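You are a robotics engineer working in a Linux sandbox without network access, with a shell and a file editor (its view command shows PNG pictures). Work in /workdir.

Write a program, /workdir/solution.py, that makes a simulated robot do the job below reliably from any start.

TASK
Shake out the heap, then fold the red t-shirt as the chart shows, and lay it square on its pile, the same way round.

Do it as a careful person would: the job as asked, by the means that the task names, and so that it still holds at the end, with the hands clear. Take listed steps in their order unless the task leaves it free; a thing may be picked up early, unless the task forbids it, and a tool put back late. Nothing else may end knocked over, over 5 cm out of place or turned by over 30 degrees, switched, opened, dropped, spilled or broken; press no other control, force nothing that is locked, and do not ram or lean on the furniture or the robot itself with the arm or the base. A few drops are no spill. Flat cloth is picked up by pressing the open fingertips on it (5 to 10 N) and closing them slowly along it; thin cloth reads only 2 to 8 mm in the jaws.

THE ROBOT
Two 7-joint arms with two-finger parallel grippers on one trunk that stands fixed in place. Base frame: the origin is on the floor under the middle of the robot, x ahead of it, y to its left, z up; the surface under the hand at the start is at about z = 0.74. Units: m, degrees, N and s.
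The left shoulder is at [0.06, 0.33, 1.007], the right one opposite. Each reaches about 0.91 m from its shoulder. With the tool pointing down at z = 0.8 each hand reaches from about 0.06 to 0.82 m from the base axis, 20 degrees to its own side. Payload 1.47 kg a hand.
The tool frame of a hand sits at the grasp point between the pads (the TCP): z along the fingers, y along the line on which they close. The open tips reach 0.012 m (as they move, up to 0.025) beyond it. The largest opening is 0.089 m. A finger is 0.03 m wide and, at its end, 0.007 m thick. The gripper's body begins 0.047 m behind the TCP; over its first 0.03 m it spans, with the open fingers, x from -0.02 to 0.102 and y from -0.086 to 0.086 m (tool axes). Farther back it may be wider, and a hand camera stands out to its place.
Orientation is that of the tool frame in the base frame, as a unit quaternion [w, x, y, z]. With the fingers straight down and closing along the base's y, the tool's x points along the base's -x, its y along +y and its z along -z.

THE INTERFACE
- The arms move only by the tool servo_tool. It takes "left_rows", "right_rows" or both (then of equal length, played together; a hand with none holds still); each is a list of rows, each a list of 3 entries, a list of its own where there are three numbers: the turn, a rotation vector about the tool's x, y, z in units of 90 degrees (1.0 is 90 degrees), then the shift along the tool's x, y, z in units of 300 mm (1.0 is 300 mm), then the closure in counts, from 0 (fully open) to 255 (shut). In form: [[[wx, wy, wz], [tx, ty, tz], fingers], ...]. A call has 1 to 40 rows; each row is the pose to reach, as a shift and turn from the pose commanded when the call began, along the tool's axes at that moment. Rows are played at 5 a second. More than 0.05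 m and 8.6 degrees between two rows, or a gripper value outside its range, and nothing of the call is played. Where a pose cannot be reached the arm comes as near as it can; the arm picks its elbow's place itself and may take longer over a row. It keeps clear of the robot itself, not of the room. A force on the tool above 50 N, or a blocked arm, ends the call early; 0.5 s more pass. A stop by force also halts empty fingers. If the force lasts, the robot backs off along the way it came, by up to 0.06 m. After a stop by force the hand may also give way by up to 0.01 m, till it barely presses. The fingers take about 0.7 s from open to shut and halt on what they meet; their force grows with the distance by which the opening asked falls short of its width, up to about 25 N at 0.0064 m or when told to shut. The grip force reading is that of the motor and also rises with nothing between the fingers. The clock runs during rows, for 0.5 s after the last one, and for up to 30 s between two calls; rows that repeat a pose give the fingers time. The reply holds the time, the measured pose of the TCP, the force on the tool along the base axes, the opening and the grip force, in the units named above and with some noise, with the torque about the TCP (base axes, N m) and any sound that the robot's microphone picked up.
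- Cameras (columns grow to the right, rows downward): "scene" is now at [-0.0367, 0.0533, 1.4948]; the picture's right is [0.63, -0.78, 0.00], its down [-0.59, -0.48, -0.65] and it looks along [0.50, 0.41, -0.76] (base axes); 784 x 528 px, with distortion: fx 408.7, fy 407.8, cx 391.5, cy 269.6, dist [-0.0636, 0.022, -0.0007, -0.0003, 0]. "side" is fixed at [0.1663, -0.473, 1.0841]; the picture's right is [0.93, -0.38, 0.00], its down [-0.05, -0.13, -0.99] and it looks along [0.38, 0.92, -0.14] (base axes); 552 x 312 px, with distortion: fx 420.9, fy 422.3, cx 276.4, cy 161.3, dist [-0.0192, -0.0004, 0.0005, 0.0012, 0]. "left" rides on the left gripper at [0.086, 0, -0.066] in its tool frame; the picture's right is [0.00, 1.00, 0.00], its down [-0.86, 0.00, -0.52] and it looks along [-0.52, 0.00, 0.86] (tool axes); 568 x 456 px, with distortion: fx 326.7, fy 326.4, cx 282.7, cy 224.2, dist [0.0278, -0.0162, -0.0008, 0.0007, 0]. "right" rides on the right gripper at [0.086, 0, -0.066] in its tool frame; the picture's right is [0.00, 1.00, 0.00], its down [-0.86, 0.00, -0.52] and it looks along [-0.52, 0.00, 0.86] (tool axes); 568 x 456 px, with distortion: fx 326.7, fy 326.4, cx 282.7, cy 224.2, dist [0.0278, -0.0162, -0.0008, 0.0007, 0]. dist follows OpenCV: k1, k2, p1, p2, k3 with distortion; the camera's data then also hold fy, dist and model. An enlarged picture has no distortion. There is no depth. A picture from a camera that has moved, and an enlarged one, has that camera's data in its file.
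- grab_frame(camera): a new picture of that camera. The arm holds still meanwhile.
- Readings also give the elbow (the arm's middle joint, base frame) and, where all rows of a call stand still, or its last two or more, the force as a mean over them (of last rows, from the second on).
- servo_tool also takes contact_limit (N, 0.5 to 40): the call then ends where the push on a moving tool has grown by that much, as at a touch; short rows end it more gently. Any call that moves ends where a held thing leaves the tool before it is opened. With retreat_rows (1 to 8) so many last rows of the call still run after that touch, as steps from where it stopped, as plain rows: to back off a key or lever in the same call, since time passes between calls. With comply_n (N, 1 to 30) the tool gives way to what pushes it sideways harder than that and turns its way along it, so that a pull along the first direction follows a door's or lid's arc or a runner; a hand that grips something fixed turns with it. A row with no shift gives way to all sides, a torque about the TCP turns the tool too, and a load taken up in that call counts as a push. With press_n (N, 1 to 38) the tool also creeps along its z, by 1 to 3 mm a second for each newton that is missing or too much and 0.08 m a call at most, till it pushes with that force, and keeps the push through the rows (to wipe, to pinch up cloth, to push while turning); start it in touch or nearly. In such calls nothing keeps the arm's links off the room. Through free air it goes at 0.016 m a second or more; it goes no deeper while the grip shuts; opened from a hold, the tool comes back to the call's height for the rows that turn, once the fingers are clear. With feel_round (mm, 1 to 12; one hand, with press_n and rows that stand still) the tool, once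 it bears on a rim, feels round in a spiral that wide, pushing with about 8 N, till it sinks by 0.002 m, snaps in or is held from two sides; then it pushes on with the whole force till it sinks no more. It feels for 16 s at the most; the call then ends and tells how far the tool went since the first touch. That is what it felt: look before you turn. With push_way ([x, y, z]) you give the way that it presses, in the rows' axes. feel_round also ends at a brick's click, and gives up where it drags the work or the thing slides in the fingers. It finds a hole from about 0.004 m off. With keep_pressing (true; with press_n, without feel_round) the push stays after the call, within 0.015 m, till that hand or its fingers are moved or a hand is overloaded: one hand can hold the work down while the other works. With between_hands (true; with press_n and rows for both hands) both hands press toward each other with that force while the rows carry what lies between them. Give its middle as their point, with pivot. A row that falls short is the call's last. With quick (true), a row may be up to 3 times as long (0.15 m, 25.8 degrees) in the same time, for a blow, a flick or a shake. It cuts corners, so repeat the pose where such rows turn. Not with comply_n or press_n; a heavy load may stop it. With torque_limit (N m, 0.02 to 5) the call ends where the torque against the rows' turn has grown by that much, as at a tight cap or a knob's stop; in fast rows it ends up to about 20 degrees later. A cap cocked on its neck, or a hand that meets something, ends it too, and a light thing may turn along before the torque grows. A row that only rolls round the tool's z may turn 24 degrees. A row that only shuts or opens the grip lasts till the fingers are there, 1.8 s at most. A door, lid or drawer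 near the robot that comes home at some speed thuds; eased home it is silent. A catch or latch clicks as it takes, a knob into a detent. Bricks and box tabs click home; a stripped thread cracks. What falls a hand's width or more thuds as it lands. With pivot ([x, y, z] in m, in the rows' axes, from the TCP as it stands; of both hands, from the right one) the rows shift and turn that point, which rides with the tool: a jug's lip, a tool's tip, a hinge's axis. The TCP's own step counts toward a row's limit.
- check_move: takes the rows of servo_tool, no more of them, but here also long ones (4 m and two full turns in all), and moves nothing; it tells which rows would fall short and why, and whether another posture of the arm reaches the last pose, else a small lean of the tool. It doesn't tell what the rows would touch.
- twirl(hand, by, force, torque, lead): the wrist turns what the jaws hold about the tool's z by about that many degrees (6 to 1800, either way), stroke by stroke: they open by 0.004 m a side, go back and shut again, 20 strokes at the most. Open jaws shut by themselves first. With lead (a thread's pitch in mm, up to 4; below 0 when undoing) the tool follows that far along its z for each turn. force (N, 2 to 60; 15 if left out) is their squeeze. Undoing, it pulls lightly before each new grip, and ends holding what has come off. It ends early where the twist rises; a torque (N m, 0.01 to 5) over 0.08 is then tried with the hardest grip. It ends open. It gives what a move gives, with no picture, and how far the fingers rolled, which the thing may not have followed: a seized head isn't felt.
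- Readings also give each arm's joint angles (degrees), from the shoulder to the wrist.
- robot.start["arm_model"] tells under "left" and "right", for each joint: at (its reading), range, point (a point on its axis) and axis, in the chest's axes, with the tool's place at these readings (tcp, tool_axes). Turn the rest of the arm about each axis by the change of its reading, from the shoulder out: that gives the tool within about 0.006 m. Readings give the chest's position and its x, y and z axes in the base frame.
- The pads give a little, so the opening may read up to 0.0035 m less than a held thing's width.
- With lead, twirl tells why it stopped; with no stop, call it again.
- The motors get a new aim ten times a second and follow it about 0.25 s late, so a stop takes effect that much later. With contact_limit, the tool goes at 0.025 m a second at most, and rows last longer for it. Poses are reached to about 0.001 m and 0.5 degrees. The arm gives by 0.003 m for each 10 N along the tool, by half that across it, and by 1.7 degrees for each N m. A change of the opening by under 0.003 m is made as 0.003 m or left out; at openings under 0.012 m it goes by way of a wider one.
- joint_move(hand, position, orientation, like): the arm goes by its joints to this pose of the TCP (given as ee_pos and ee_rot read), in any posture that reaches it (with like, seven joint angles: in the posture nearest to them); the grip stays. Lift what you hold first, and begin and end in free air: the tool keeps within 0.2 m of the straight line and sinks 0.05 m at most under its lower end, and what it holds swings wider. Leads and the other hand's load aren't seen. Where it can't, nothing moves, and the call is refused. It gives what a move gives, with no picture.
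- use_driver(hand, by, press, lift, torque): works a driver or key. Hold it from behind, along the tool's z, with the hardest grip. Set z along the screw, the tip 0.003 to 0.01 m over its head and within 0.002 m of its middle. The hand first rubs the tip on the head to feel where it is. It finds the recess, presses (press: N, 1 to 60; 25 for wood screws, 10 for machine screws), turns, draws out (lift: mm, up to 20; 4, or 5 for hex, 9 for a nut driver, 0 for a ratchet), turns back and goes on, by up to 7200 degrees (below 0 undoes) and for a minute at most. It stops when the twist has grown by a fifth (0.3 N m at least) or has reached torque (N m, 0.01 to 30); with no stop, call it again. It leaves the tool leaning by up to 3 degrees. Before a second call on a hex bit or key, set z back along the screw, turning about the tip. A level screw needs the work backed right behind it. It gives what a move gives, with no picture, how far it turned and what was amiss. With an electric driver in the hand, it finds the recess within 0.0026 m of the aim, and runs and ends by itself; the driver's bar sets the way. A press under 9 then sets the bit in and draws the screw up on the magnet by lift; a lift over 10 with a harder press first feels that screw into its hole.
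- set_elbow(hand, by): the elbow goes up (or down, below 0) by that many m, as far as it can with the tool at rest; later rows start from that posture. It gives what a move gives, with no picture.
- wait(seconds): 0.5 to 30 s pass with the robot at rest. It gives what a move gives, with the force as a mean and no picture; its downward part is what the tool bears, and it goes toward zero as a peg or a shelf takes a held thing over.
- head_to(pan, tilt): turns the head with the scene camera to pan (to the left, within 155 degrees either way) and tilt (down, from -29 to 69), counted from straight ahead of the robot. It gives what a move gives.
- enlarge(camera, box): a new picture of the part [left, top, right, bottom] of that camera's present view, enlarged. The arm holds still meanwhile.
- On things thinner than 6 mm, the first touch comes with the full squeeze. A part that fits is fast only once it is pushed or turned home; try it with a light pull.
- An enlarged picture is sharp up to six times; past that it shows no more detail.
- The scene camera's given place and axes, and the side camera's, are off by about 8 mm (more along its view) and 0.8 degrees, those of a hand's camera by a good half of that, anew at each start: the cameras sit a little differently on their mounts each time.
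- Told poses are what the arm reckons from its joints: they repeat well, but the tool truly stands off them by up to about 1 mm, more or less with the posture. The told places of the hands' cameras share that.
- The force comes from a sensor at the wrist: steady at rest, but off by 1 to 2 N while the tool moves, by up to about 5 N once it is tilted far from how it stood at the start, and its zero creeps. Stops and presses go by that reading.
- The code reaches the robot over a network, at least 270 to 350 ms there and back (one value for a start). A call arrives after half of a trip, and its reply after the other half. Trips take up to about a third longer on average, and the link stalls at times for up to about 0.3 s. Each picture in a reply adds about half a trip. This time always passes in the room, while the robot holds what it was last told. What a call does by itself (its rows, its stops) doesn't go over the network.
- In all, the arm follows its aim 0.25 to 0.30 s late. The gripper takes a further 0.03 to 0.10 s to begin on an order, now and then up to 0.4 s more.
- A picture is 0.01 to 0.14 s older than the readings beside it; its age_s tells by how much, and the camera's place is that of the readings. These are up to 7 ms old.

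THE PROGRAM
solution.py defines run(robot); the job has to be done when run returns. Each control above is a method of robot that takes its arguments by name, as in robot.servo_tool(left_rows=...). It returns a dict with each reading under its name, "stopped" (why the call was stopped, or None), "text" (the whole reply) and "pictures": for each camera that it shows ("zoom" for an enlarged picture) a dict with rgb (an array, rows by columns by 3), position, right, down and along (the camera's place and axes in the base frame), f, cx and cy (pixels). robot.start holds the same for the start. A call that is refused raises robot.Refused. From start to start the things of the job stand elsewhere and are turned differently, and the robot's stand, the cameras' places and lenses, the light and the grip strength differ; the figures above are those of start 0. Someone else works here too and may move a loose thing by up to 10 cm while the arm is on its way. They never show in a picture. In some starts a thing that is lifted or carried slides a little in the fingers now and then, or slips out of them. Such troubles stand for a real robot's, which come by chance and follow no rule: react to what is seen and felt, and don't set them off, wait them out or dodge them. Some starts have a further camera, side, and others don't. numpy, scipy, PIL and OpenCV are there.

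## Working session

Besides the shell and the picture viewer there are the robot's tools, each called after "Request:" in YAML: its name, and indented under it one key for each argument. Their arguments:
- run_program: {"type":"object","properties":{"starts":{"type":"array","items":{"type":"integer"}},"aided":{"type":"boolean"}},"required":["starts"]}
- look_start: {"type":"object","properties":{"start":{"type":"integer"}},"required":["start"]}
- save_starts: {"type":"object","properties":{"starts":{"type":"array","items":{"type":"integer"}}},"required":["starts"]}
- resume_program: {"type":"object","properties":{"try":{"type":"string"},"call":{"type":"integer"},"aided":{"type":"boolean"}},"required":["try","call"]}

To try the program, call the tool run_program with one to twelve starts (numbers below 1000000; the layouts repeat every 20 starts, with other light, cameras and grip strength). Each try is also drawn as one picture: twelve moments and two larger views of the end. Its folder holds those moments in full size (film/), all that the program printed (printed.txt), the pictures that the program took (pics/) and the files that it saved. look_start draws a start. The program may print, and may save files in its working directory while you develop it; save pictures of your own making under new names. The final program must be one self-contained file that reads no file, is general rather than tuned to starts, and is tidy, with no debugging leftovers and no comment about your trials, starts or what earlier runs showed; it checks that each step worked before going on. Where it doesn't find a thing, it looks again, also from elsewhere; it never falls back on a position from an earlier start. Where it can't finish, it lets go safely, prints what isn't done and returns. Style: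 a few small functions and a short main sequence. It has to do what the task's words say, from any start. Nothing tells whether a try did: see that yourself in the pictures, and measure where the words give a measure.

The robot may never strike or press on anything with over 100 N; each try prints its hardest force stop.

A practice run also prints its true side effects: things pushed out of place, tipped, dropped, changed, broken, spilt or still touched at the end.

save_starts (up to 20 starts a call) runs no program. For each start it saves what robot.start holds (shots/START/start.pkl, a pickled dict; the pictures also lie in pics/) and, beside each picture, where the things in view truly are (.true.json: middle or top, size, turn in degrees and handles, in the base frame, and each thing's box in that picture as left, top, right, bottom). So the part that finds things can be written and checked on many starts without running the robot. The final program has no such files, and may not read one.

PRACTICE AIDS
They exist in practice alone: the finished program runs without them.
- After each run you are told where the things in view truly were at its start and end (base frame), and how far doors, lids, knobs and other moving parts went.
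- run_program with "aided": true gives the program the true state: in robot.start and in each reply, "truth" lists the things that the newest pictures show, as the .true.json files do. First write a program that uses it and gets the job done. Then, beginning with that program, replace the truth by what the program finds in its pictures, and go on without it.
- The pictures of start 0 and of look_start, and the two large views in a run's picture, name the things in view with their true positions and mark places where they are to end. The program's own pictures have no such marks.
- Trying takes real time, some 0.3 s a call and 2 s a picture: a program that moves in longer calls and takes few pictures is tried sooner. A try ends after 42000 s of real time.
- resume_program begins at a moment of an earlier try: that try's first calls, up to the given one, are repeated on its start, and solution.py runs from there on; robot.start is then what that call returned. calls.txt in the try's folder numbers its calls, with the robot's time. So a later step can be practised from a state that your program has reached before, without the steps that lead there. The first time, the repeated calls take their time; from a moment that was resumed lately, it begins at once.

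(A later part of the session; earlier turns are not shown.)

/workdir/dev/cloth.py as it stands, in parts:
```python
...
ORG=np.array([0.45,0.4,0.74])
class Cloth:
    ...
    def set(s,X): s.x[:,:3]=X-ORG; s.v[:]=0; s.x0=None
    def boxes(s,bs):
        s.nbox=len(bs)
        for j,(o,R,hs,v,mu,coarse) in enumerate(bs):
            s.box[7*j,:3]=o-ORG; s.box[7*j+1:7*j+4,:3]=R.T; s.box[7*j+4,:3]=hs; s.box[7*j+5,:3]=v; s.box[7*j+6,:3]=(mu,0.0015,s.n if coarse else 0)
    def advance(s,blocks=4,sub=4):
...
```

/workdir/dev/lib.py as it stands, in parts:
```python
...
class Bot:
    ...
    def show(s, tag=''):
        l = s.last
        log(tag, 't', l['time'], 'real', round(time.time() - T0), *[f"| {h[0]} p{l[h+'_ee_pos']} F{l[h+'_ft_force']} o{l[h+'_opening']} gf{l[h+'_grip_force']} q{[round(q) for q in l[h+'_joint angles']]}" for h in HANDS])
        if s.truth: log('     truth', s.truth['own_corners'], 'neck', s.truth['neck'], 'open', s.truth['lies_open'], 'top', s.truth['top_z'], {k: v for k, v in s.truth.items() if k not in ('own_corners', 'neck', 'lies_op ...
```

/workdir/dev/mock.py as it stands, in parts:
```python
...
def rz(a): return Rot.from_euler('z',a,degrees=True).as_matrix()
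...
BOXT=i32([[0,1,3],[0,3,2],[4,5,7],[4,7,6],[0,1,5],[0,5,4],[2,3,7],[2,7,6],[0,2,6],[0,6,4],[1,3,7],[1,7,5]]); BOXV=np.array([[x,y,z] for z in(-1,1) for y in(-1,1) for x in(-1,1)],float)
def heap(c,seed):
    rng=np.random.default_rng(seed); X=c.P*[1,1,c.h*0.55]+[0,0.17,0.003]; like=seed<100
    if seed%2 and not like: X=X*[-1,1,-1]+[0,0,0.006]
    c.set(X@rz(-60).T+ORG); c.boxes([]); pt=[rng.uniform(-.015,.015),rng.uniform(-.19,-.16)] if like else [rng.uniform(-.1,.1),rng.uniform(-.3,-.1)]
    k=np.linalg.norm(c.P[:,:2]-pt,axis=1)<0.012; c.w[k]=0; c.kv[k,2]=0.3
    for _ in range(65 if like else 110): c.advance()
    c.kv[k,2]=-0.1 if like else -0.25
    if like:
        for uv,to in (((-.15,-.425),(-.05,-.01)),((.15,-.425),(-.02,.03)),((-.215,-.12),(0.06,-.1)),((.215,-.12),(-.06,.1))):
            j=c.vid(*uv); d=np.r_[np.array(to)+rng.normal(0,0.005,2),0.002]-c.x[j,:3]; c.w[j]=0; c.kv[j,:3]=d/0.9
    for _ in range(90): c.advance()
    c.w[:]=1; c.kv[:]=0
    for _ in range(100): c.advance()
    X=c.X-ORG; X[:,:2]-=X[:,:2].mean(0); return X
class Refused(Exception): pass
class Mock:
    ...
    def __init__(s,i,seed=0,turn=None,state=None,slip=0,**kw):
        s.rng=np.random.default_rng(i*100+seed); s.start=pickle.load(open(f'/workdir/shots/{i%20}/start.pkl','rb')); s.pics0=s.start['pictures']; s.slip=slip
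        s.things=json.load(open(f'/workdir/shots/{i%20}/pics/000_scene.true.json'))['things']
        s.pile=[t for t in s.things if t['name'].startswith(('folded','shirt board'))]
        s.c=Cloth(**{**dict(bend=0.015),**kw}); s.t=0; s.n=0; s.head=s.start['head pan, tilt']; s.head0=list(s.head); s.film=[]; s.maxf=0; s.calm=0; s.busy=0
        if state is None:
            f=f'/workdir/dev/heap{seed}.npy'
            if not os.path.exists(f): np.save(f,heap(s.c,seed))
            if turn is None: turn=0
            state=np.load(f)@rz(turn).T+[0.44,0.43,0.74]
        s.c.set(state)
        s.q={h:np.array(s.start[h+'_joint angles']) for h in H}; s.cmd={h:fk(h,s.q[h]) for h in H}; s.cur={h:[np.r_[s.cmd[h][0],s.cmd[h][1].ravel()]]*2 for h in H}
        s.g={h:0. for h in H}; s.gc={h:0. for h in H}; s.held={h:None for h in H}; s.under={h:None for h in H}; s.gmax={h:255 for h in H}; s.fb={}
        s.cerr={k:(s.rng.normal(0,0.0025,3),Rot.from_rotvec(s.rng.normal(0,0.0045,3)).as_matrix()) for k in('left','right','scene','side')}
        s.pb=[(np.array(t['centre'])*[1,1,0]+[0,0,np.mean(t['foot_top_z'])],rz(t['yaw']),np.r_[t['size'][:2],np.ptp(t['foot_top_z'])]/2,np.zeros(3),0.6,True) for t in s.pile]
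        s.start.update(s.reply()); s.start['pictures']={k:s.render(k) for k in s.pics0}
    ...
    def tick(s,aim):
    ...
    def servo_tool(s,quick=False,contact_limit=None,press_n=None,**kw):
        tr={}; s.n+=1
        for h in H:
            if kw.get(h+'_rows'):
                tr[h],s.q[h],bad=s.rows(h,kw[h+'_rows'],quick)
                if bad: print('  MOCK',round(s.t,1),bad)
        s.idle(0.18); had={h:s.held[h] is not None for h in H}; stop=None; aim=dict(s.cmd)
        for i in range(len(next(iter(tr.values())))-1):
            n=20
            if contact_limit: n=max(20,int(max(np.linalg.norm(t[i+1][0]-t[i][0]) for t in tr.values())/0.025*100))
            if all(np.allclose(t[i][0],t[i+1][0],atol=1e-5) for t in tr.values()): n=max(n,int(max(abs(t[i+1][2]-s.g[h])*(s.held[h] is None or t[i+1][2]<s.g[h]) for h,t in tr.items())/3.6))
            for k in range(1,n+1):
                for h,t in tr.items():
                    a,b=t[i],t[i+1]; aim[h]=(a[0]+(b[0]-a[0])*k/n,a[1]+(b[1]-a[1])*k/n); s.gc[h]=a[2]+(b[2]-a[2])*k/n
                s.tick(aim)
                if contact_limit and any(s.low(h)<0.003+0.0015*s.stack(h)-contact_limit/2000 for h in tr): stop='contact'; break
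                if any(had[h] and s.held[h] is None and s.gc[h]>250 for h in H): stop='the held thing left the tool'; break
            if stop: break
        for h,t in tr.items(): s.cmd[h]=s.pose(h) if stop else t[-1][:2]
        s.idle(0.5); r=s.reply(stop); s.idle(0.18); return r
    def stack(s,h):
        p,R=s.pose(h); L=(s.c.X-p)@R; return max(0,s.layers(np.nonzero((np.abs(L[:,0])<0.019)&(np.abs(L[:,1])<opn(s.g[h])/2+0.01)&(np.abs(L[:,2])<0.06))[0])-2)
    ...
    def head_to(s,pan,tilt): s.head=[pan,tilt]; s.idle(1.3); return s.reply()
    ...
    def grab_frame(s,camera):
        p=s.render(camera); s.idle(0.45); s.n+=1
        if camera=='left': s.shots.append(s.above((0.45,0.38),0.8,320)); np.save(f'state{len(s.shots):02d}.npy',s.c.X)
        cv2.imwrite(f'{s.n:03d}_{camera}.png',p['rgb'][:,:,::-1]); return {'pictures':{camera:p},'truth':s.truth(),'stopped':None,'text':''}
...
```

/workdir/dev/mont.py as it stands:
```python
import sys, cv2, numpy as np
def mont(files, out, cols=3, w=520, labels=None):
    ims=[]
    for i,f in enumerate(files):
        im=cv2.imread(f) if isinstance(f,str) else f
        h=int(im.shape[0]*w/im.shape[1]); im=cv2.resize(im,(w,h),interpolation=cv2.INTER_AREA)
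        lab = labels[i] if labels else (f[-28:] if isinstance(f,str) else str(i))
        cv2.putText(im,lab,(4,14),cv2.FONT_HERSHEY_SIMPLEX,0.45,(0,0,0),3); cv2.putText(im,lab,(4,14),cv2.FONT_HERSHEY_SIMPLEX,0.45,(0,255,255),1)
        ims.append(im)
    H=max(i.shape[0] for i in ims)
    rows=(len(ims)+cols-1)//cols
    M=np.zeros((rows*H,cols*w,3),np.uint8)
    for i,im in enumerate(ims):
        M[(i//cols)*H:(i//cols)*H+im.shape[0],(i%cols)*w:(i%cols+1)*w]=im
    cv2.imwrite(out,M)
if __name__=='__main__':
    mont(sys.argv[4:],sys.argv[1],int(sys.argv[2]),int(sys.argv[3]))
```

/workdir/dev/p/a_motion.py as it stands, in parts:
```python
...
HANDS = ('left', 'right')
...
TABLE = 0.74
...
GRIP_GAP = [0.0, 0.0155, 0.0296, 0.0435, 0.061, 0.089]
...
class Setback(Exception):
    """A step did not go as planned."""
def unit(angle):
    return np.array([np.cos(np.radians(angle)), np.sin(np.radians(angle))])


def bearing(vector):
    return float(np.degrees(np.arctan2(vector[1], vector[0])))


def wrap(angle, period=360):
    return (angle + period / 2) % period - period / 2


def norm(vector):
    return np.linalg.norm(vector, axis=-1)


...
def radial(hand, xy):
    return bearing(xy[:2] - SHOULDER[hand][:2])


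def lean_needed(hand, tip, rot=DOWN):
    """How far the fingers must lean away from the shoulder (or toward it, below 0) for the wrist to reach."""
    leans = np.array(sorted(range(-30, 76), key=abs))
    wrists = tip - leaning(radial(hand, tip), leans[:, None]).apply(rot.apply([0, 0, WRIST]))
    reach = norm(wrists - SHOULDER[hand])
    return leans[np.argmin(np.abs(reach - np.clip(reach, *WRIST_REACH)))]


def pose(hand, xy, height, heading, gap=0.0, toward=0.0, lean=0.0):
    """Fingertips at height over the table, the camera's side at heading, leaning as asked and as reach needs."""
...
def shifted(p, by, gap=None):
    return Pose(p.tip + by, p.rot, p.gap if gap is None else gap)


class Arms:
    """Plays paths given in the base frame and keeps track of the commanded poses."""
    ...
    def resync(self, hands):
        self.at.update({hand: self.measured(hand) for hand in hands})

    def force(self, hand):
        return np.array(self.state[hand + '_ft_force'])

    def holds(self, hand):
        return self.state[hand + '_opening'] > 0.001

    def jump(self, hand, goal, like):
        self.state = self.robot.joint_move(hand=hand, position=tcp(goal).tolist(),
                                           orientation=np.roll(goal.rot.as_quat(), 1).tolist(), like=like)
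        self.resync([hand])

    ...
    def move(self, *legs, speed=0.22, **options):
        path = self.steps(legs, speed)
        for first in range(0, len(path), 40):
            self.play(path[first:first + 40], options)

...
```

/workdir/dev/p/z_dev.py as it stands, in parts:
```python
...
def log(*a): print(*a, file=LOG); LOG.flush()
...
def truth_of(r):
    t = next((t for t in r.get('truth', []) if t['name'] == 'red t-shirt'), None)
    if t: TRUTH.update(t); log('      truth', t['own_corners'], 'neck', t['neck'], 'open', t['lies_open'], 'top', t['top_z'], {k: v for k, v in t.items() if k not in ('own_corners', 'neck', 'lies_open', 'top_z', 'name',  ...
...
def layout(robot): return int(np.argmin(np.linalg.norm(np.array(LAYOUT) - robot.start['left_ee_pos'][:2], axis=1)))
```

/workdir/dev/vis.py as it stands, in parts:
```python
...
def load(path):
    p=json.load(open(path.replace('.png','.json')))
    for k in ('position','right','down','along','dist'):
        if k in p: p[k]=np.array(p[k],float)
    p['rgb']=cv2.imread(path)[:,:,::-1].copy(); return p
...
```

```bash
cd /workdir; cat > dev/p/b_sight.py <<'E'


# ---------------------------------------------------------------- seeing

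CELL = 0.002
PLAN = np.dstack(np.meshgrid(np.arange(0.12, 0.86, CELL), np.arange(-0.2, 1.0, CELL), indexing='ij'))
CAMERA = np.array([0.086, 0.0, -0.09])
FOLDED = np.array([0.22, 0.18])
# Half the shirt's outline, as (down from the collar, out from the middle).
NECK, SHOULDER_END, CUFF_TOP, CUFF_FOOT, ARMPIT, HEM = HALF_OUTLINE = np.array(
    [(0.0, 0.047), (0.035, 0.125), (0.105, 0.228), (0.188, 0.176), (0.168, 0.15), (0.425, 0.15)])
OUTLINE = np.vstack([[(0.014, 0.0)], HALF_OUTLINE, HALF_OUTLINE[::-1] * [1, -1]])


class Frame(namedtuple('Frame', 'origin angle')):
    """A place and direction on the table; its own points are (along, to the left)."""

    def world(self, points):
        return self.origin + np.asarray(points) @ [unit(self.angle), unit(self.angle + 90)]

    def own(self, points):
        return (points - self.origin) @ np.transpose([unit(self.angle), unit(self.angle + 90)])


def project(picture, points, skew=(0.0, 0.0)):
    """Pixels of base-frame points; skew is the error of the camera's aim."""
    local = (points - picture['position']) @ np.transpose([picture['right'], picture['down'], picture['along']])
    local = local @ Rotation.from_rotvec([*skew, 0]).as_matrix()
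    flat = np.clip(local[..., :2] / np.maximum(local[..., 2:], 1e-3), -1.5, 1.5)
    k1, k2 = picture.get('dist', (0, 0))[:2]
    r2 = np.sum(flat ** 2, -1, keepdims=True)
    return flat * (1 + k1 * r2 + k2 * r2 ** 2) * [picture['f'], picture.get('fy', picture['f'])] + [picture['cx'], picture['cy']]


def rectify(picture, points, skew=(0.0, 0.0)):
    pixels = project(picture, points, skew).astype(np.float32)
    return cv2.remap(picture['rgb'], pixels, None, cv2.INTER_LINEAR)


def cloth_and_print(image):
    """Masks of the red cloth (with what it encloses) and of the light print on it."""
    r, g, b = np.moveaxis(cv2.GaussianBlur(image.astype(np.float32), (0, 0), 0.6), -1, 0)
    red = ndimage.binary_opening((r > 1.9 * g + 3) & (g < 1.45 * b + 6))
    cloth = ndimage.binary_fill_holes(ndimage.binary_closing(red))
    if not red.any():
        return cloth, red
    return cloth, cloth & (g > 1.8 * np.median(g[red])) & (r > 0.8 * np.median(r[red]))


def pieces(mask):
    labels, count = ndimage.label(mask)
    return [labels == k for k in range(1, count + 1) if np.sum(labels == k) * CELL ** 2 > 0.004]


def border(mask):
    """The outer edge of a mask as points on the table, anticlockwise."""
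    cells = max(cv2.findContours(mask.astype(np.uint8), cv2.RETR_EXTERNAL, cv2.CHAIN_APPROX_NONE)[0], key=len)[:, 0]
    return ndimage.gaussian_filter1d(PLAN[cells[:, 1], cells[:, 0]], 1.0, axis=0, mode='wrap')


def area_of(polygon):
    cells = (polygon - PLAN[0, 0])[:, ::-1] / CELL
    return cv2.fillPoly(np.zeros(PLAN.shape[:2], np.uint8), [np.round(cells * 16).astype(np.int32)], 1, shift=4) > 0


def depth(mask):
    """Signed distance from the mask's edge, above 0 inside."""
    return CELL * (ndimage.distance_transform_edt(mask) - ndimage.distance_transform_edt(~mask))


def sample(field, points):
    return ndimage.map_coordinates(field, ((points - PLAN[0, 0]) / CELL).T, order=1, mode='nearest')


def along(polygon, step=0.006):
    return np.vstack([np.linspace(a, b, max(int(norm(b - a) / step), 1), endpoint=False)
                      for a, b in zip(polygon, np.roll(polygon, -1, 0))])


def fit_outline(mask, outline, guesses):
    """The frame in which the outline best follows the mask's edge."""
    field, points = depth(mask), along(outline)
    fits = [optimize.least_squares(lambda p: sample(field, Frame(p[:2], p[2]).world(points)), [*guess.origin, guess.angle],
                                   x_scale=[1, 1, 300], loss='cauchy', f_scale=0.004, diff_step=1e-3) for guess in guesses]
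    best = min(fits, key=lambda fit: fit.cost).x
    return Frame(best[:2], best[2])


def corners(edge, arm=18):
    """Indices of the edge's convex corners, and the angle at every point."""
    ahead, behind = np.roll(edge, -arm, 0) - edge, np.roll(edge, arm, 0) - edge
    angle = np.degrees(np.arctan2(behind[:, 1], behind[:, 0]) - np.arctan2(ahead[:, 1], ahead[:, 0])) % 360
    return np.flatnonzero((angle == ndimage.minimum_filter1d(angle, arm, mode='wrap')) & (angle < 135)), angle


def find_hem(edge):
    """The two square corners with a straight edge of the hem's length between them, if they show."""
    best, found = 3.0, None
    indices = corners(edge)[0]
    for i in indices:
        ring = np.roll(edge, -i, 0)
        for j in (indices - i) % len(edge):
            if not 0.2 < norm(ring[j] - ring[0]) < 0.33 or j > len(edge) / 2:
                continue
            own = Frame(ring[0], bearing(ring[j] - ring[0])).own(ring)
            slants = [bearing(own[-45]) - 90, bearing(own[j + 45] - own[j]) - 90]
            misfit = abs(own[j, 0] - 2 * HEM[1]) / 0.06 + np.abs(own[:j, 1]).max() / 0.04 + np.abs(slants).sum() / 50
            if misfit < best:
                best, found = misfit, (ring[0], ring[j])
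    log('  hem misfit', round(best, 2), found)  # DEV
    return found


def find_ends(edge):
    """The two corners that lie farthest apart."""
    indices, angle = corners(edge)
    sharpness = np.clip(135 - angle, 0, 60) * 0.0004
    score = norm(edge[:, None] - edge) + sharpness[:, None] + sharpness
    return edge[list(np.unravel_index(np.argmax(score), score.shape))]


Pile = namedtuple('Pile', 'frame size height')


def rectangle(frame, size):
    return frame.world(np.array([(1, 1), (-1, 1), (-1, -1), (1, -1)]) * size / 2)


def folded_shirt(cloth, light):
    """Frame (toward the collar), size and print's middle of a neat folded shirt lying face up, or None."""
    for piece in pieces(cloth):
        centre, size, angle = cv2.minAreaRect(border(piece).astype(np.float32))
        size, angle = (size, angle) if size[0] > size[1] else (size[::-1], angle + 90)
        if np.abs(size - FOLDED).max() < 0.06 and piece.sum() * CELL ** 2 > 0.8 * np.prod(size) and (light & piece).sum() > 200:
            middle = PLAN[light & piece].mean(0)
            angle += 180 * ((middle - centre) @ unit(angle) > 0)
            return Frame(np.array(centre), wrap(angle)), np.array(size), middle
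    return None


class Eyes:
    """Looks down with the left hand's camera."""

    def __init__(self, arms):
        self.arms, self.skew, self.pile = arms, (0.0, 0.0), None

    def plan(self, picture, height):
        return cloth_and_print(rectify(picture, np.dstack([PLAN, np.full(PLAN.shape[:2], TABLE + height)]), self.skew))

    def viewpoint(self, xy, height=0.56, heading=0.0):
        view = pose('left', xy, height, heading, GRIP_GAP[-1], heading, 25)
        return pose('left', xy - view.rot.apply(CAMERA)[:2] + 0.05 * unit(heading), height - 0.11, heading, GRIP_GAP[-1], heading, 25)

    def picture(self, view, *first):
        self.arms.move(*first, {'left': view, 'right': PARKED, 'speed': 0.55}, {'rows': 2})
        reply = self.arms.robot.grab_frame(camera='left')
        truth_of(reply)  # DEV
        return reply['pictures']['left']

    def find_pile(self):
        for xy in ((0.43, 0.25), (0.43, 0.0), (0.5, 0.55)):
            first = self.picture(self.viewpoint(np.array(xy), 0.62))
            seen = folded_shirt(*self.plan(first, 0.05))
            if seen:
                break
        else:
            raise Setback('the pile is not to be seen')
        middle = seen[0].origin
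        pictures = [first] + [self.picture(self.viewpoint(middle, 0.55, radial('left', middle) + turn)) for turn in (-50, 80)]
        found = [folded_shirt(*self.plan(picture, 0.05)) for picture in pictures]
        if None in found:
            raise Setback('the pile is not to be seen')
        pixels = [project(picture, np.r_[shirt[2], TABLE + 0.05], self.skew) for picture, shirt in zip(pictures, found)]
        solved = optimize.least_squares(
            lambda p: np.ravel([project(picture, p[:3], p[3:]) - pixel for picture, pixel in zip(pictures, pixels)]),
            [*middle, TABLE + 0.05, 0, 0]).x
        self.skew, height = solved[3:], solved[2] - TABLE
        self.pile = Pile(*folded_shirt(*self.plan(pictures[-1], height))[:2], height)
        log('pile', self.pile, 'skew', self.skew)  # DEV

    def shirt(self, xy=(0.44, 0.47), height=0.62):
        """Masks of the loose shirt and of its print."""
        for place in (xy, (0.44, 0.75), (0.44, 0.15)):
            cloth, light = self.plan(self.picture(self.viewpoint(np.array(place), height)), 0.006)
            off_pile = -depth(area_of(rectangle(*self.pile[:2])))
            found = [piece for piece in pieces(cloth & (off_pile > 0.012) & ~self.shadow()) if (off_pile[piece] > 0.08).any()]
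            if found:
                mask = max(found, key=lambda piece: np.sum(off_pile[piece]))
                return mask, light & mask
        raise Setback('the shirt is not to be seen')

    def shadow(self):
        """The part of the table that the pile hides from the camera."""
        view = self.arms.at['left']
        eye = view.tip + view.rot.apply(CAMERA)
        top = rectangle(self.pile.frame, self.pile.size + 0.024)
        return area_of(eye[:2] + (top - eye[:2]) / (1 - self.pile.height / (eye[2] - TABLE)))

    def print_faces_robot(self):
        """Whether the head's camera sees the print on the shirt that hangs between the hands."""
        left, right = (self.arms.at[hand].tip for hand in HANDS)
        across, drop = np.meshgrid(np.linspace(-0.2, 1.2, 180), np.arange(0.03, 0.45, CELL))
        reply = self.arms.robot.grab_frame(camera='scene')
        truth_of(reply)  # DEV
        image = rectify(reply['pictures']['scene'], left + across[..., None] * (right - left) - drop[..., None] * [0, 0, 1])
        log('  print cells', cloth_and_print(image)[1].sum())  # DEV
        return cloth_and_print(image)[1].sum() > 100


PARKED = pose('right', np.array([0.4, -0.22]), 0.33, 20, GRIP_GAP[-1])
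E
cat > dev/p/c_job.py <<'E'


# ---------------------------------------------------------------- handling cloth

SIGN = {'left': 1, 'right': -1}
Spot = namedtuple('Spot', 'xy inward')


def heading_for(hand, spot):
    """A wrist heading that closes the fingers across the edge, or level if the hand must lean to get there."""
    natural = radial(hand, spot.xy)
    crosswise = wrap(spot.inward + 90 - natural, 180)
    lean = abs(lean_needed(hand, np.r_[spot.xy, TABLE]))
    limit = np.degrees(np.arcsin(min(1.0, 0.06 / max(np.sin(np.radians(lean)), 1e-3))))
    return natural + np.clip(crosswise, -limit, limit)


class Hold:
    """Cloth pinched by one hand or both."""

    def __init__(self, arms, spots, gap=0.035, thick=0.003, dig=0.0):
        self.arms, self.hands = arms, list(spots)
        self.heading = {hand: heading_for(hand, spot) for hand, spot in spots.items()}
        self.start = {hand: spot.xy for hand, spot in spots.items()}
        span = self.start['left'] - self.start.get('right', self.start['left'])
        self.width, self.line = norm(span), bearing(span)
        self.splay = 13.0 * (0 < self.width < 0.22)
        self.pinch(spots, gap, thick, dig)

    def one(self, hand, xy, height, turn=0.0, lean=(0.0, 0.0), gap=0.0):
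        lean = np.asarray(lean) - SIGN[hand] * self.splay * unit(self.line + turn)
        return pose(hand, xy, height, self.heading[hand] + turn, gap, bearing(lean), norm(lean))

    def both(self, middle, height, line, lean=(0.0, 0.0), **pace):
        """A leg that brings the middle of the held edge there, with line as the bearing from right hand to left."""
        turn = wrap(line - self.line) if self.width else line - self.line
        return {**{hand: self.one(hand, middle + SIGN[hand] * self.width / 2 * unit(line), height, turn, lean)
                   for hand in self.hands}, **pace}

    def middle(self):
        return np.mean([self.arms.at[hand].tip[:2] for hand in self.hands], 0)

    def pinch(self, spots, gap, thick, dig):
        arms = self.arms

        def leg(height, opening=gap, **pace):
            shift = {hand: unit(self.heading[hand] + 90) * np.cos(np.radians(self.heading[hand] + 90 - spot.inward))
                     * (gap - opening) / 2 * V['asym'] for hand, spot in spots.items()}
            return {**{hand: self.one(hand, spot.xy + shift[hand], height, 0, dig * opening / gap * unit(spot.inward), opening)
                       for hand, spot in spots.items()}, **pace}

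        arms.move(leg(0.14, speed=0.5), leg(thick + 0.04), leg(thick + 0.015, rows=2), {'rows': 1})
        arms.resync(self.hands)
        if V['press']:
            arms.move(leg(thick + 0.002, rows=2), {'rows': 3}, press_n=7)
            level = {hand: arms.at[hand].tip[2] - leg(0)[hand].tip[2] for hand in self.hands}
            arms.move({**{hand: leg(level[hand], 0.0)[hand] for hand in self.hands}, 'rows': 3}, press_n=7)
        else:
            arms.move(leg(thick, rows=2))
            level = {hand: thick + np.clip((arms.force(hand)[2] - 7) / 2500, -0.002, 0.006) for hand in self.hands}
            arms.move({hand: leg(level[hand])[hand] for hand in self.hands}, {**{hand: leg(level[hand], 0.0)[hand] for hand in self.hands}, 'rows': 3})
        self.width = norm(arms.at['left'].tip[:2] - arms.at[self.hands[-1] if self.hands[0] == 'left' else self.hands[0]].tip[:2])
        self.check()

    def check(self):
        if not all(self.arms.holds(hand) for hand in self.hands):
            raise Setback('the cloth is not in the fingers')

    def carry(self, *legs, speed=0.22):
        self.arms.move(*legs, speed=speed)
        self.check()


def let_go(arms, hands=HANDS, gap=0.035):
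    """Opens the fingers, draws them back along themselves and rises."""
    def leg(back, up, **pace):
        return {**{hand: shifted(arms.at[hand], arms.at[hand].rot.apply([0, 0, -back]) + [0, 0, up], gap) for hand in hands}, **pace}

    arms.move(leg(0, 0.003, rows=2), {'rows': 1}, leg(0.035, 0.01), leg(0.035, max(0.02, TABLE + 0.12 - arms.at[hands[0]].tip[2])))


def assign(spots):
    """Gives two spots to the hands."""
    return dict(zip(HANDS, sorted(spots, key=lambda spot: -spot.xy @ unit(65))))


def in_reach(spots):
    return all(lean_needed(hand, np.r_[spot.xy, TABLE]) <= 44 for hand, spot in spots.items())


# ---------------------------------------------------------------- shaking out and spreading

SHAKING_PLACE = np.array([0.42, 0.4])


def lift_and_shake(hold, line, height, widest):
    """Lifts the cloth clear, draws it taut between the hands and shakes it."""
    arms = hold.arms
    hold.carry(hold.both(hold.middle(), 0.12, hold.line), hold.both((hold.middle() + SHAKING_PLACE) / 2, 0.3, hold.line + wrap(line - hold.line) / 3),
               hold.both(SHAKING_PLACE, height, line), speed=0.33)
    hold.splay = 0.0
    while hold.width < widest and (arms.force('right') - arms.force('left'))[:2] @ unit(line) < 4:
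        hold.width = min(widest, hold.width + (0.05 if hold.width < 0.3 else 0.025))
        hold.carry(hold.both(SHAKING_PLACE, height, line))
    low = hold.both(SHAKING_PLACE + V['shake'] * unit(line - 90), height - 0.11, line)
    hold.carry(*[low, hold.both(SHAKING_PLACE, height, line)] * 3, {'rows': 2}, speed=0.7)


def shake_by_ends(arms, spots):
    """Shakes the shirt by two far ends and lays it so that the part that hung lowest lies open."""
    hold = Hold(arms, spots, gap=0.045, thick=0.005)
    lift_and_shake(hold, 78, 0.46, 0.46)
    track = Frame(np.array([0.29, 0.48]), -12)
    hold.carry(*[hold.both(track.world((s, 0)), height, 78) for s, height in ((0.0, 0.36), (0.0, 0.3), (0.17, 0.14), (0.29, 0.04))], speed=0.3)
    hold.width -= 0.015
    arms.move(hold.both(hold.middle(), 0.035, 78))
    let_go(arms, gap=0.05)


def hem_spots(hem):
    frame = Frame(hem[0], bearing(hem[1] - hem[0]))
    return [Spot(frame.world((s, V['hem_in'])), frame.angle + 90) for s in (0.02, norm(hem[1] - hem[0]) - 0.02)]


def lay_crosswise(hold):
    """Lays the hem pointing away from the robot, so that the hands can change corners."""
    hold.carry(*[hold.both(np.array([0.44, y]), height, line) for y, height, line in
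                 ((0.43, 0.46, 36), (0.47, 0.42, 0), (0.46, 0.17, 0), (0.35, 0.055, 0), (0.3, 0.012, 0))], speed=0.3)
    let_go(hold.arms)


def lay_flat(hold, place):
    def leg(s, height, **pace):
        return hold.both(place.world((s, 0)), height, place.angle + 90, **pace)

    if V['swing']:
        start = [leg(0.28, 0.46, speed=0.4), leg(0.02, 0.42, speed=0.55), leg(0.02, 0.35, speed=0.5), leg(0.19, 0.19, speed=0.4)]
    else:
        start = [leg(-0.01, 0.44), {'rows': 2}, leg(-0.01, 0.39), leg(0.2, 0.18)]
    hold.carry(*start, leg(0.35, 0.04), leg(0.4, 0.008), speed=0.25)
    let_go(hold.arms)


def folding_place(pile):
    """Where the spread shirt keeps clear of the pile and both hands reach its ends."""
    off_pile = -depth(area_of(rectangle(*pile[:2])))
    for y in np.arange(0.45, 0.56, 0.005):
        place = Frame(np.array([0.235, y]), -16.0)
        if sample(off_pile, place.world(along(OUTLINE))).min() > 0.04:
            break
    return place


def spread(arms, eyes):
    """Shakes the shirt out till it lies flat and face down; gives its frame."""
    swap = False
    for _ in range(4):
        mask, light = eyes.shirt()
        edge = border(mask)
        hem = find_hem(edge)
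        if hem is None:
            ends = find_ends(edge)
            inward = [bearing(PLAN[mask & (norm(PLAN - end) < 0.04)].mean(0) - end) for end in ends]
            log('ends', ends, inward)  # DEV
            shake_by_ends(arms, assign([Spot(end + 0.02 * unit(way), way) for end, way in zip(ends, inward)]))
            continue
        spots = assign(hem_spots(hem))
        if swap:
            spots = dict(zip(HANDS, sorted(spots.values(), key=lambda spot: spot.xy[0])))
        hold = Hold(arms, spots)
        place = folding_place(eyes.pile)
        lift_and_shake(hold, place.angle + 90, 0.52, 0.262)
        swap = eyes.print_faces_robot()
        if swap:
            lay_crosswise(hold)
            continue
        lay_flat(hold, place)
        mask, light = eyes.shirt()
        frame = fit_outline(mask, OUTLINE, [place])
        log('place', place, 'frame', frame, 'missing', (-depth(mask))[area_of(frame.world(OUTLINE))].max(), 'light', light.sum())  # DEV
        return frame, mask
    raise Setback('the shirt does not lie flat')


# ---------------------------------------------------------------- folding

HALF_WIDTH = 0.088


def fold_over(hold, goal, rise, lean, height=0.012):
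    """Carries the held edge in an arc to the goal and lets go."""
    start = hold.middle()
    back = unit(bearing(start - goal))
    hold.carry(*[hold.both(start + (goal - start) * (1 - np.cos(t)) / 2, 0.003 + height * t / np.pi + rise * np.sin(t), hold.line, back * lean * t / np.pi)
                 for t in np.linspace(0, np.pi, 7)[1:]], speed=0.2)
    let_go(hold.arms, hold.hands, 0.03)


def fold_in(arms, frame, point, inward):
    """Folds the edge at that point of the shirt over the nearer side line."""
    side, gap = np.sign(point[1]), V['gap']
    spot = Spot(frame.world(point + V['inset'] * unit(inward)), frame.angle + inward + V['par'])
    hold = Hold(arms, {'left': spot}, gap)
    s, out = point + (V['inset'] + gap / 2 * (V['par'] == 0)) * unit(inward)
    travel = abs(out) - HALF_WIDTH
    fold_over(hold, frame.world((s, side * (HALF_WIDTH - max(travel, 0.035)))), 0.01 + 0.65 * travel, V['lean'])


def fold_sides(arms, eyes, frame, mask):
    for side in (1, -1):
        cuff, root = (CUFF_TOP + CUFF_FOOT) / 2 * [1, side], np.array([0.09, 0.11 * side])
        ray = np.linspace(root, root + 1.2 * (cuff - root), 60)
        fold_in(arms, frame, ray[np.flatnonzero(sample(mask * 1.0, frame.world(ray)) > 0.5)[-1]], bearing(root - cuff))
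        for _ in range(2):
            mask, _ = eyes.shirt()
            own = frame.own(border(mask))
            farthest = own[np.argmax(own[:, 1] * side + 0.03 * own[:, 0])]
            log('side', side, [round(float((own[np.abs(own[:, 0] - s) < 0.004, 1] * side).max(initial=0)), 3) for s in np.arange(0.03, 0.43, 0.04)], farthest)  # DEV
            if farthest[1] * side < HALF_WIDTH + 0.022 or _ is None:
                break
            near = own[norm(own - farthest) < 0.03]
            farthest[0] = min(farthest[0], near[:, 0].max() - 0.016)
            fold_in(arms, frame, farthest, -90 * side)
        else:
            mask, _ = eyes.shirt()
    return mask


def end_spots(mask, frame, end, inset, hands=2):
    """Spots at the two corners of the folded shirt's far (end 1) or near (end -1) edge."""
    own = frame.own(PLAN[mask])
    last = own[own[:, 0] * end > (own[:, 0] * end).max() - 0.07]
    right, left = np.percentile(last[:, 1], [1, 99])
    spots = {}
    for hand, out in zip(HANDS, (left - 0.026, right + 0.026) if hands == 2 else [(left + right) / 2]):
        s = end * (own[np.abs(own[:, 1] - out) < 0.012, 0] * end).max()
        spots[hand] = Spot(frame.world((s - end * inset, out)), frame.angle + 90 + 90 * end)
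    log('spots', spots)  # DEV
    return spots


def fold_hem(arms, frame, mask):
    hold = Hold(arms, end_spots(mask, frame, 1, V['strip_in'], V['hands']), 0.04, 0.004)
    fold_over(hold, frame.world((0.055, frame.own(hold.middle())[1])), V['rise'], 0, 0.02)


def turn_onto_pile(arms, eyes, frame, mask):
    end, pile = V['end'], eyes.pile
    length = np.ptp(frame.own(PLAN[mask])[:, 0])
    hold = Hold(arms, end_spots(mask, frame, end, 0.012, V['hands']), 0.055, 0.006, V['dig'] * (1 if end > 0 else 0.4))
    if V['hands'] == 1: hold.line = frame.angle + 90  # DEV
    line, start, hang = pile.frame.angle + 90, hold.middle(), length - 0.02
    inward = -end * unit(frame.angle)

    def leg(s, height, lean=0.0):
        return hold.both(pile.frame.world((end * s, 0)), pile.height + height, line, end * lean * unit(pile.frame.angle))

    hold.carry(hold.both(start + 0.02 * inward, 0.07, hold.line), hold.both(start + 0.1 * inward, 0.22, hold.line),
               hold.both(start + 0.1 * inward, 0.31, hold.line), leg(hang / 2 + 0.03, hang + 0.05), {'rows': 2})
    for camera in ('scene', 'side'): peek(arms, camera)  # DEV
    hold.carry(leg(hang / 2 + 0.02, hang), leg(0.01, hang / 2 + 0.01, 10), leg(-hang / 2 + 0.05, 0.04, 20), leg(-hang / 2 + 0.01, 0.012, 22), speed=0.16)
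    let_go(arms, hold.hands, 0.045)


def run(robot):
    V.update(variant(layout(robot))); log(V)  # DEV
    arms = Arms(robot)
    eyes = Eyes(arms)
    arms.jump('right', PARKED, [20, 0, 0, 100, 0, 60, 0])
    arms.jump('left', eyes.viewpoint(np.array([0.43, 0.25]), 0.62), [0, -20, 0, 90, 0, 80, 0])
    robot.head_to(pan=38, tilt=45)
    eyes.find_pile()
    try:
        frame, mask = spread(arms, eyes)
        peek(arms, 'side')  # DEV
        mask = fold_sides(arms, eyes, frame, mask)
        peek(arms, 'side')  # DEV
        fold_hem(arms, frame, mask)
        mask, _ = eyes.shirt((0.38, 0.42), 0.5)
        peek(arms, 'side')  # DEV
        turn_onto_pile(arms, eyes, frame, mask)
        eyes.picture(eyes.viewpoint(eyes.pile.frame.origin, 0.45))
        for camera in ('scene', 'side'): peek(arms, camera)  # DEV
    except Setback as why:
        print('Not done:', why)
        log('SETBACK', why)  # DEV
        let_go(arms)
        eyes.shirt()  # DEV
E
cat >> dev/p/z_dev.py <<'E'
def peek(arms, camera):
    if camera in arms.robot.start['pictures']: truth_of(arms.robot.grab_frame(camera=camera))
V = dict(asym=1, press=1, shake=0.04, hem_in=0.022, swing=0, gap=0.032, inset=0.018, par=0, lean=30, strip_in=0.022, hands=2, rise=0.1, end=1, dig=15)
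E
cat > dev/p/v.py <<'E'
def variant(k):
    return {
     0: dict(),
     1: dict(press=0, swing=1, end=-1),
     2: dict(asym=0, swing=1, strip_in=0.01, dig=0),
     5: dict(press=0, asym=0, par=90, inset=0.004, rise=0.15, end=-1, dig=0),
     7: dict(gap=0.024, inset=0.013, swing=1, hands=1, lean=45),
     9: dict(press=0, gap=0.035, inset=0.008, hem_in=0.012, strip_in=0.01, rise=0.06),
     11: dict(par=90, inset=0.006, asym=0, swing=1, shake=0.0, end=-1),
     14: dict(press=0, gap=0.024, inset=0.013, lean=0, shake=0.08, rise=0.15),
     3: dict(press=0, swing=1, lean=45, dig=25),
     4: dict(press=0, asym=0, hands=1, end=-1, gap=0.04, inset=0.012),
     6: dict(swing=1, end=-1, rise=0.06, shake=0.08),
     8: dict(press=0, asym=0, swing=1, strip_in=0.028),
    }.get(k, {})
E
cat > dev/mk.sh <<'E'
#!/bin/bash
cd /workdir/dev/p; cat a_motion.py b_sight.py c_job.py z_dev.py v.py > ${1:-/workdir/solution.py}
E
python3 - <<'E'
s=open('/workdir/dev/mock.py').read()
a=s.index("def heap("); b=s.index("class Refused")
s=s[:a]+'''def heap(c,seed):
    rng=np.random.default_rng(seed); X=c.P*[1,1,c.h*0.55]+[0,0.17,0.003]; like=seed<100
    if seed%2 and not like: X=X*[-1,1,-1]+[0,0,0.006]
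    c.set(X+ORG); c.boxes([]); go=lambda n:[c.advance() for _ in range(n)]
    if like:
        ks=[np.linalg.norm(c.P[:,:2]-[k*0.2,-0.146+rng.uniform(-.02,.02)],axis=1)<0.016 for k in(-1,1)]
        for v,n in (((-0.06,0,0.3),120),((0,0,0),40),((-0.02,0.02,-0.3),112)):
            for k,m in zip((-1,1),ks): c.w[m]=0; c.kv[m,:3]=np.array(v)*[k,1,1]
            go(n)
    else:
        k=np.linalg.norm(c.P[:,:2]-[rng.uniform(-.1,.1),rng.uniform(-.3,-.1)],axis=1)<0.012; c.w[k]=0
        for v,n in ((0.3,110),(-0.25,100)): c.kv[k,2]=v; go(n)
    c.w[:]=1; c.kv[:]=0; go(100)
    X=c.X-ORG; X[:,:2]-=X[:,:2].mean(0); return X@rz(120).T
'''+s[b:]
s=s.replace("dict(bend=0.015)","dict(bend=0.012)")
s=s.replace("""                s.tick(aim)
                if contact""","""                if press_n:
                    for h,t in tr.items():
                        if t[i+1][2]<=t[i][2]: creep[h]+=np.clip((s.low(h)-0.0005-0.0012*s.stack(h))*2,-0.02,0.02)*0.01
                        aim[h]=(aim[h][0]+aim[h][1][:,2]*creep[h],aim[h][1])
                s.tick(aim)
                if contact""").replace("stop=None; aim=dict(s.cmd)","stop=None; aim=dict(s.cmd); creep={h:0 for h in H}").replace("if stop else t[-1][:2]","if stop else aim[h]")
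open('/workdir/dev/mock.py','w').write(s)
E
rm dev/heap*.npy; dev/mk.sh; (python3 dev/mock.py 0,0,0 2>&1 | tail -12 | cut -c1-200) & python3 dev/mock.py 1,1,180 2>&1 | tail -12 | cut -c1-200; wait; grep -v "^  t\|truth" /tmp/m/0_0_0/log.txt | cut -c1-250; python3 dev/mont.py dev/m1.png 1 1500 /tmp/m/0_0_0/all.png /tmp/m/1_1_180/all.png
```

```text
  File "/workdir/dev/mock.py", line 220, in <module>
    for a in sys.argv[1:]: trial(*map(int,a.split(',')),film=bool(os.environ.get('FILM')))
                           ~~~~~^^^^^^^^^^^^^^^^^^^^^^^^^^^^^^^^^^^^^^^^^^^^^^^^^^^^^^^^^^
  File "/workdir/dev/mock.py", line 213, in trial
    try: runpy.run_path(prog)['run'](m)
         ~~~~~~~~~~~~~~~~~~~~~~~~~~~^^^
  File "/workdir/solution.py", line 624, in run
    mask = fold_sides(arms, eyes, frame, mask)
  File "/workdir/solution.py", line 561, in fold_sides
    fold_in(arms, frame, ray[np.flatnonzero(sample(mask * 1.0, frame.world(ray)) > 0.5)[-1]], bearing(root - cuff))
                             ~~~~~~~~~~~~~~~~~~~~~~~~~~~~~~~~~~~~~~~~~~~~~~~~~~~~~~~~~~^^^^
IndexError: index -1 is out of bounds for axis 0 with size 0
  File "/workdir/dev/mock.py", line 220, in <module>
    for a in sys.argv[1:]: trial(*map(int,a.split(',')),film=bool(os.environ.get('FILM')))
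                           ~~~~~^^^^^^^^^^^^^^^^^^^^^^^^^^^^^^^^^^^^^^^^^^^^^^^^^^^^^^^^^^
  File "/workdir/dev/mock.py", line 213, in trial
    try: runpy.run_path(prog)['run'](m)
         ~~~~~~~~~~~~~~~~~~~~~~~~~~~^^^
  File "/workdir/solution.py", line 624, in run
    mask = fold_sides(arms, eyes, frame, mask)
  File "/workdir/solution.py", line 561, in fold_sides
    fold_in(arms, frame, ray[np.flatnonzero(sample(mask * 1.0, frame.world(ray)) > 0.5)[-1]], bearing(root - cuff))
                             ~~~~~~~~~~~~~~~~~~~~~~~~~~~~~~~~~~~~~~~~~~~~~~~~~~~~~~~~~~^^^^
IndexError: index -1 is out of bounds for axis 0 with size 0
{'asym': 1, 'press': 1, 'shake': 0.04, 'hem_in': 0.022, 'swing': 0, 'gap': 0.032, 'inset': 0.018, 'par': 0, 'lean': 30, 'strip_in': 0.022, 'hands': 2, 'rise': 0.1, 'end': 1, 'dig': 15}
pile Pile(frame=Frame(origin=array([0.469, 0.076]), angle=np.float64(1.7357083559036255)), size=array([0.261, 0.166]), height=np.float64(0.010766120285207292)) skew [ 0.001 -0.002]
  hem misfit 0.83 (array([0.319, 0.536]), array([0.454, 0.277]))
  print cells 0
place Frame(origin=array([0.235, 0.465]), angle=-16.0) frame Frame(origin=array([0.23 , 0.433]), angle=np.float64(-12.362115292589852)) missing 0.3346281518342412 light 12
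```

View /workdir/dev/m1.png

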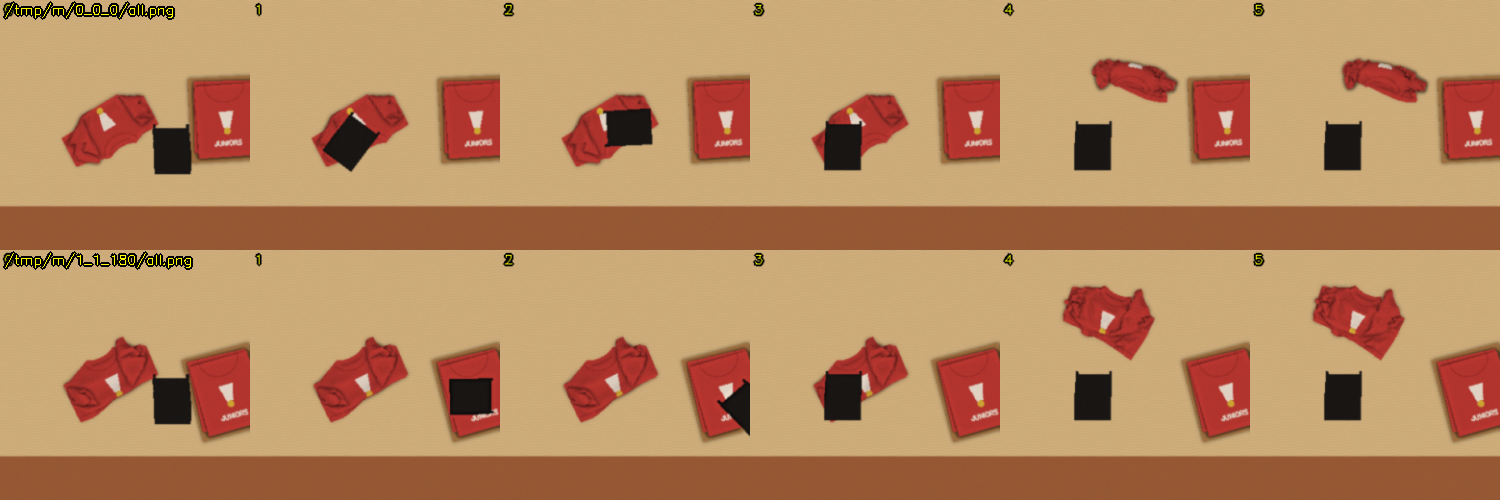

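```bash
cd /workdir; python3 - <<'E'
s=open('dev/p/b_sight.py').read()
s=s.replace("""    for piece in pieces(cloth):
        centre,""","""    for piece in sorted(pieces(cloth), key=lambda piece: -np.sum(piece & light)):
        centre,""").replace("< 0.06 and piece.sum() * CELL ** 2 > 0.8 * np.prod(size) and (light & piece).sum() > 200","< 0.05 and piece.sum() * CELL ** 2 > 0.82 * np.prod(size) and (light & piece).sum() > 400")
s=s.replace("bearing(own[-45]) - 90, bearing(own[j + 45] - own[j]) - 90]","bearing(own[-k]) - 90 for k in (25, 55)] + [bearing(own[(j + k) % len(own)] - own[j]) - 90 for k in (25, 55)]").replace("np.abs(slants).sum() / 50","np.abs(slants).sum() / 80")
open('dev/p/b_sight.py','w').write(s)
s=open('dev/mock.py').read()
s=s.replace("(((-0.06,0,0.3),120),((0,0,0),40),((-0.02,0.02,-0.3),112))","(((-0.01,0,0.3),120),((0,0,0),40),((-0.005,0.02,-0.3),112))")
open('dev/mock.py','w').write(s)
E
rm dev/heap*.npy; dev/mk.sh; cat > /tmp/p1.py <<'E'
import sys,os,glob; sys.path.insert(0,'/workdir/dev'); os.chdir('/tmp/m')
exec(open('/workdir/solution.py').read()); from vis import load; from mont import mont
e=Eyes(None); ims=[]
px=lambda p:tuple(int(v) for v in np.round((np.array([0.858,0.998])-p)[::-1]/CELL))
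for f in sys.argv[1:]:
    p=load('/workdir/'+f); im=rectify(p,np.dstack([PLAN,np.full(PLAN.shape[:2],0.746)])); cloth,light=cloth_and_print(im)
    mask=max(pieces(cloth&(PLAN[...,1]>0.21)),key=np.sum); ed=border(mask); im[light]=(0,255,0); im=im[::-1,::-1,::-1].copy()
    for i in corners(ed)[0]: cv2.circle(im,px(ed[i]),2,(255,0,0),-1)
    h=find_hem(ed)
    if h:
        for s in hem_spots(h): cv2.circle(im,px(s.xy),4,(0,255,255),1)
    else:
        for q in find_ends(ed): cv2.circle(im,px(q),5,(255,255,255),1)
    if 'fit' in f or f.endswith('031_left.png'):
        fr=fit_outline(mask,OUTLINE,[Frame(np.array([0.6,0.48]),180)]); cv2.polylines(im,[np.int32([px(q) for q in fr.world(OUTLINE)])],1,(255,255,0),1)
    ims.append(im[50:340,100:420])
mont(ims,'/workdir/dev/m1.png',4,380,[f[5:].replace('pics/','') for f in sys.argv[1:]])
E
python3 /tmp/p1.py runs/005_start{9,8}/pics/005_left.png runs/005_start9/pics/0{18,31}_left.png runs/005_start{10,11}/pics/0{17,30}_left.png runs/005_start8/pics/030_left.png $(for k in 4 6 7; do ls runs/005_start$k/pics/*_left.png | tail -1; done); cat /tmp/m/log.txt
```

```text
  hem misfit 3.0 None
  hem misfit 3.0 None
  hem misfit 1.57 (array([0.484, 0.367]), array([0.497, 0.64 ]))
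  hem misfit 1.1 (array([0.254, 0.622]), array([0.231, 0.358]))
  hem misfit 1.59 (array([0.382, 0.595]), array([0.396, 0.285]))
  hem misfit 0.66 (array([0.393, 0.604]), array([0.404, 0.305]))
  hem misfit 1.37 (array([0.362, 0.616]), array([0.41 , 0.343]))
  hem misfit 0.66 (array([0.273, 0.61 ]), array([0.422, 0.333]))
  hem misfit 2.97 (array([0.242, 0.259]), array([0.48 , 0.296]))
  hem misfit 3.0 None
  hem misfit 3.0 None
  hem misfit 1.78 (array([0.308, 0.938]), array([0.253, 0.68 ]))
```

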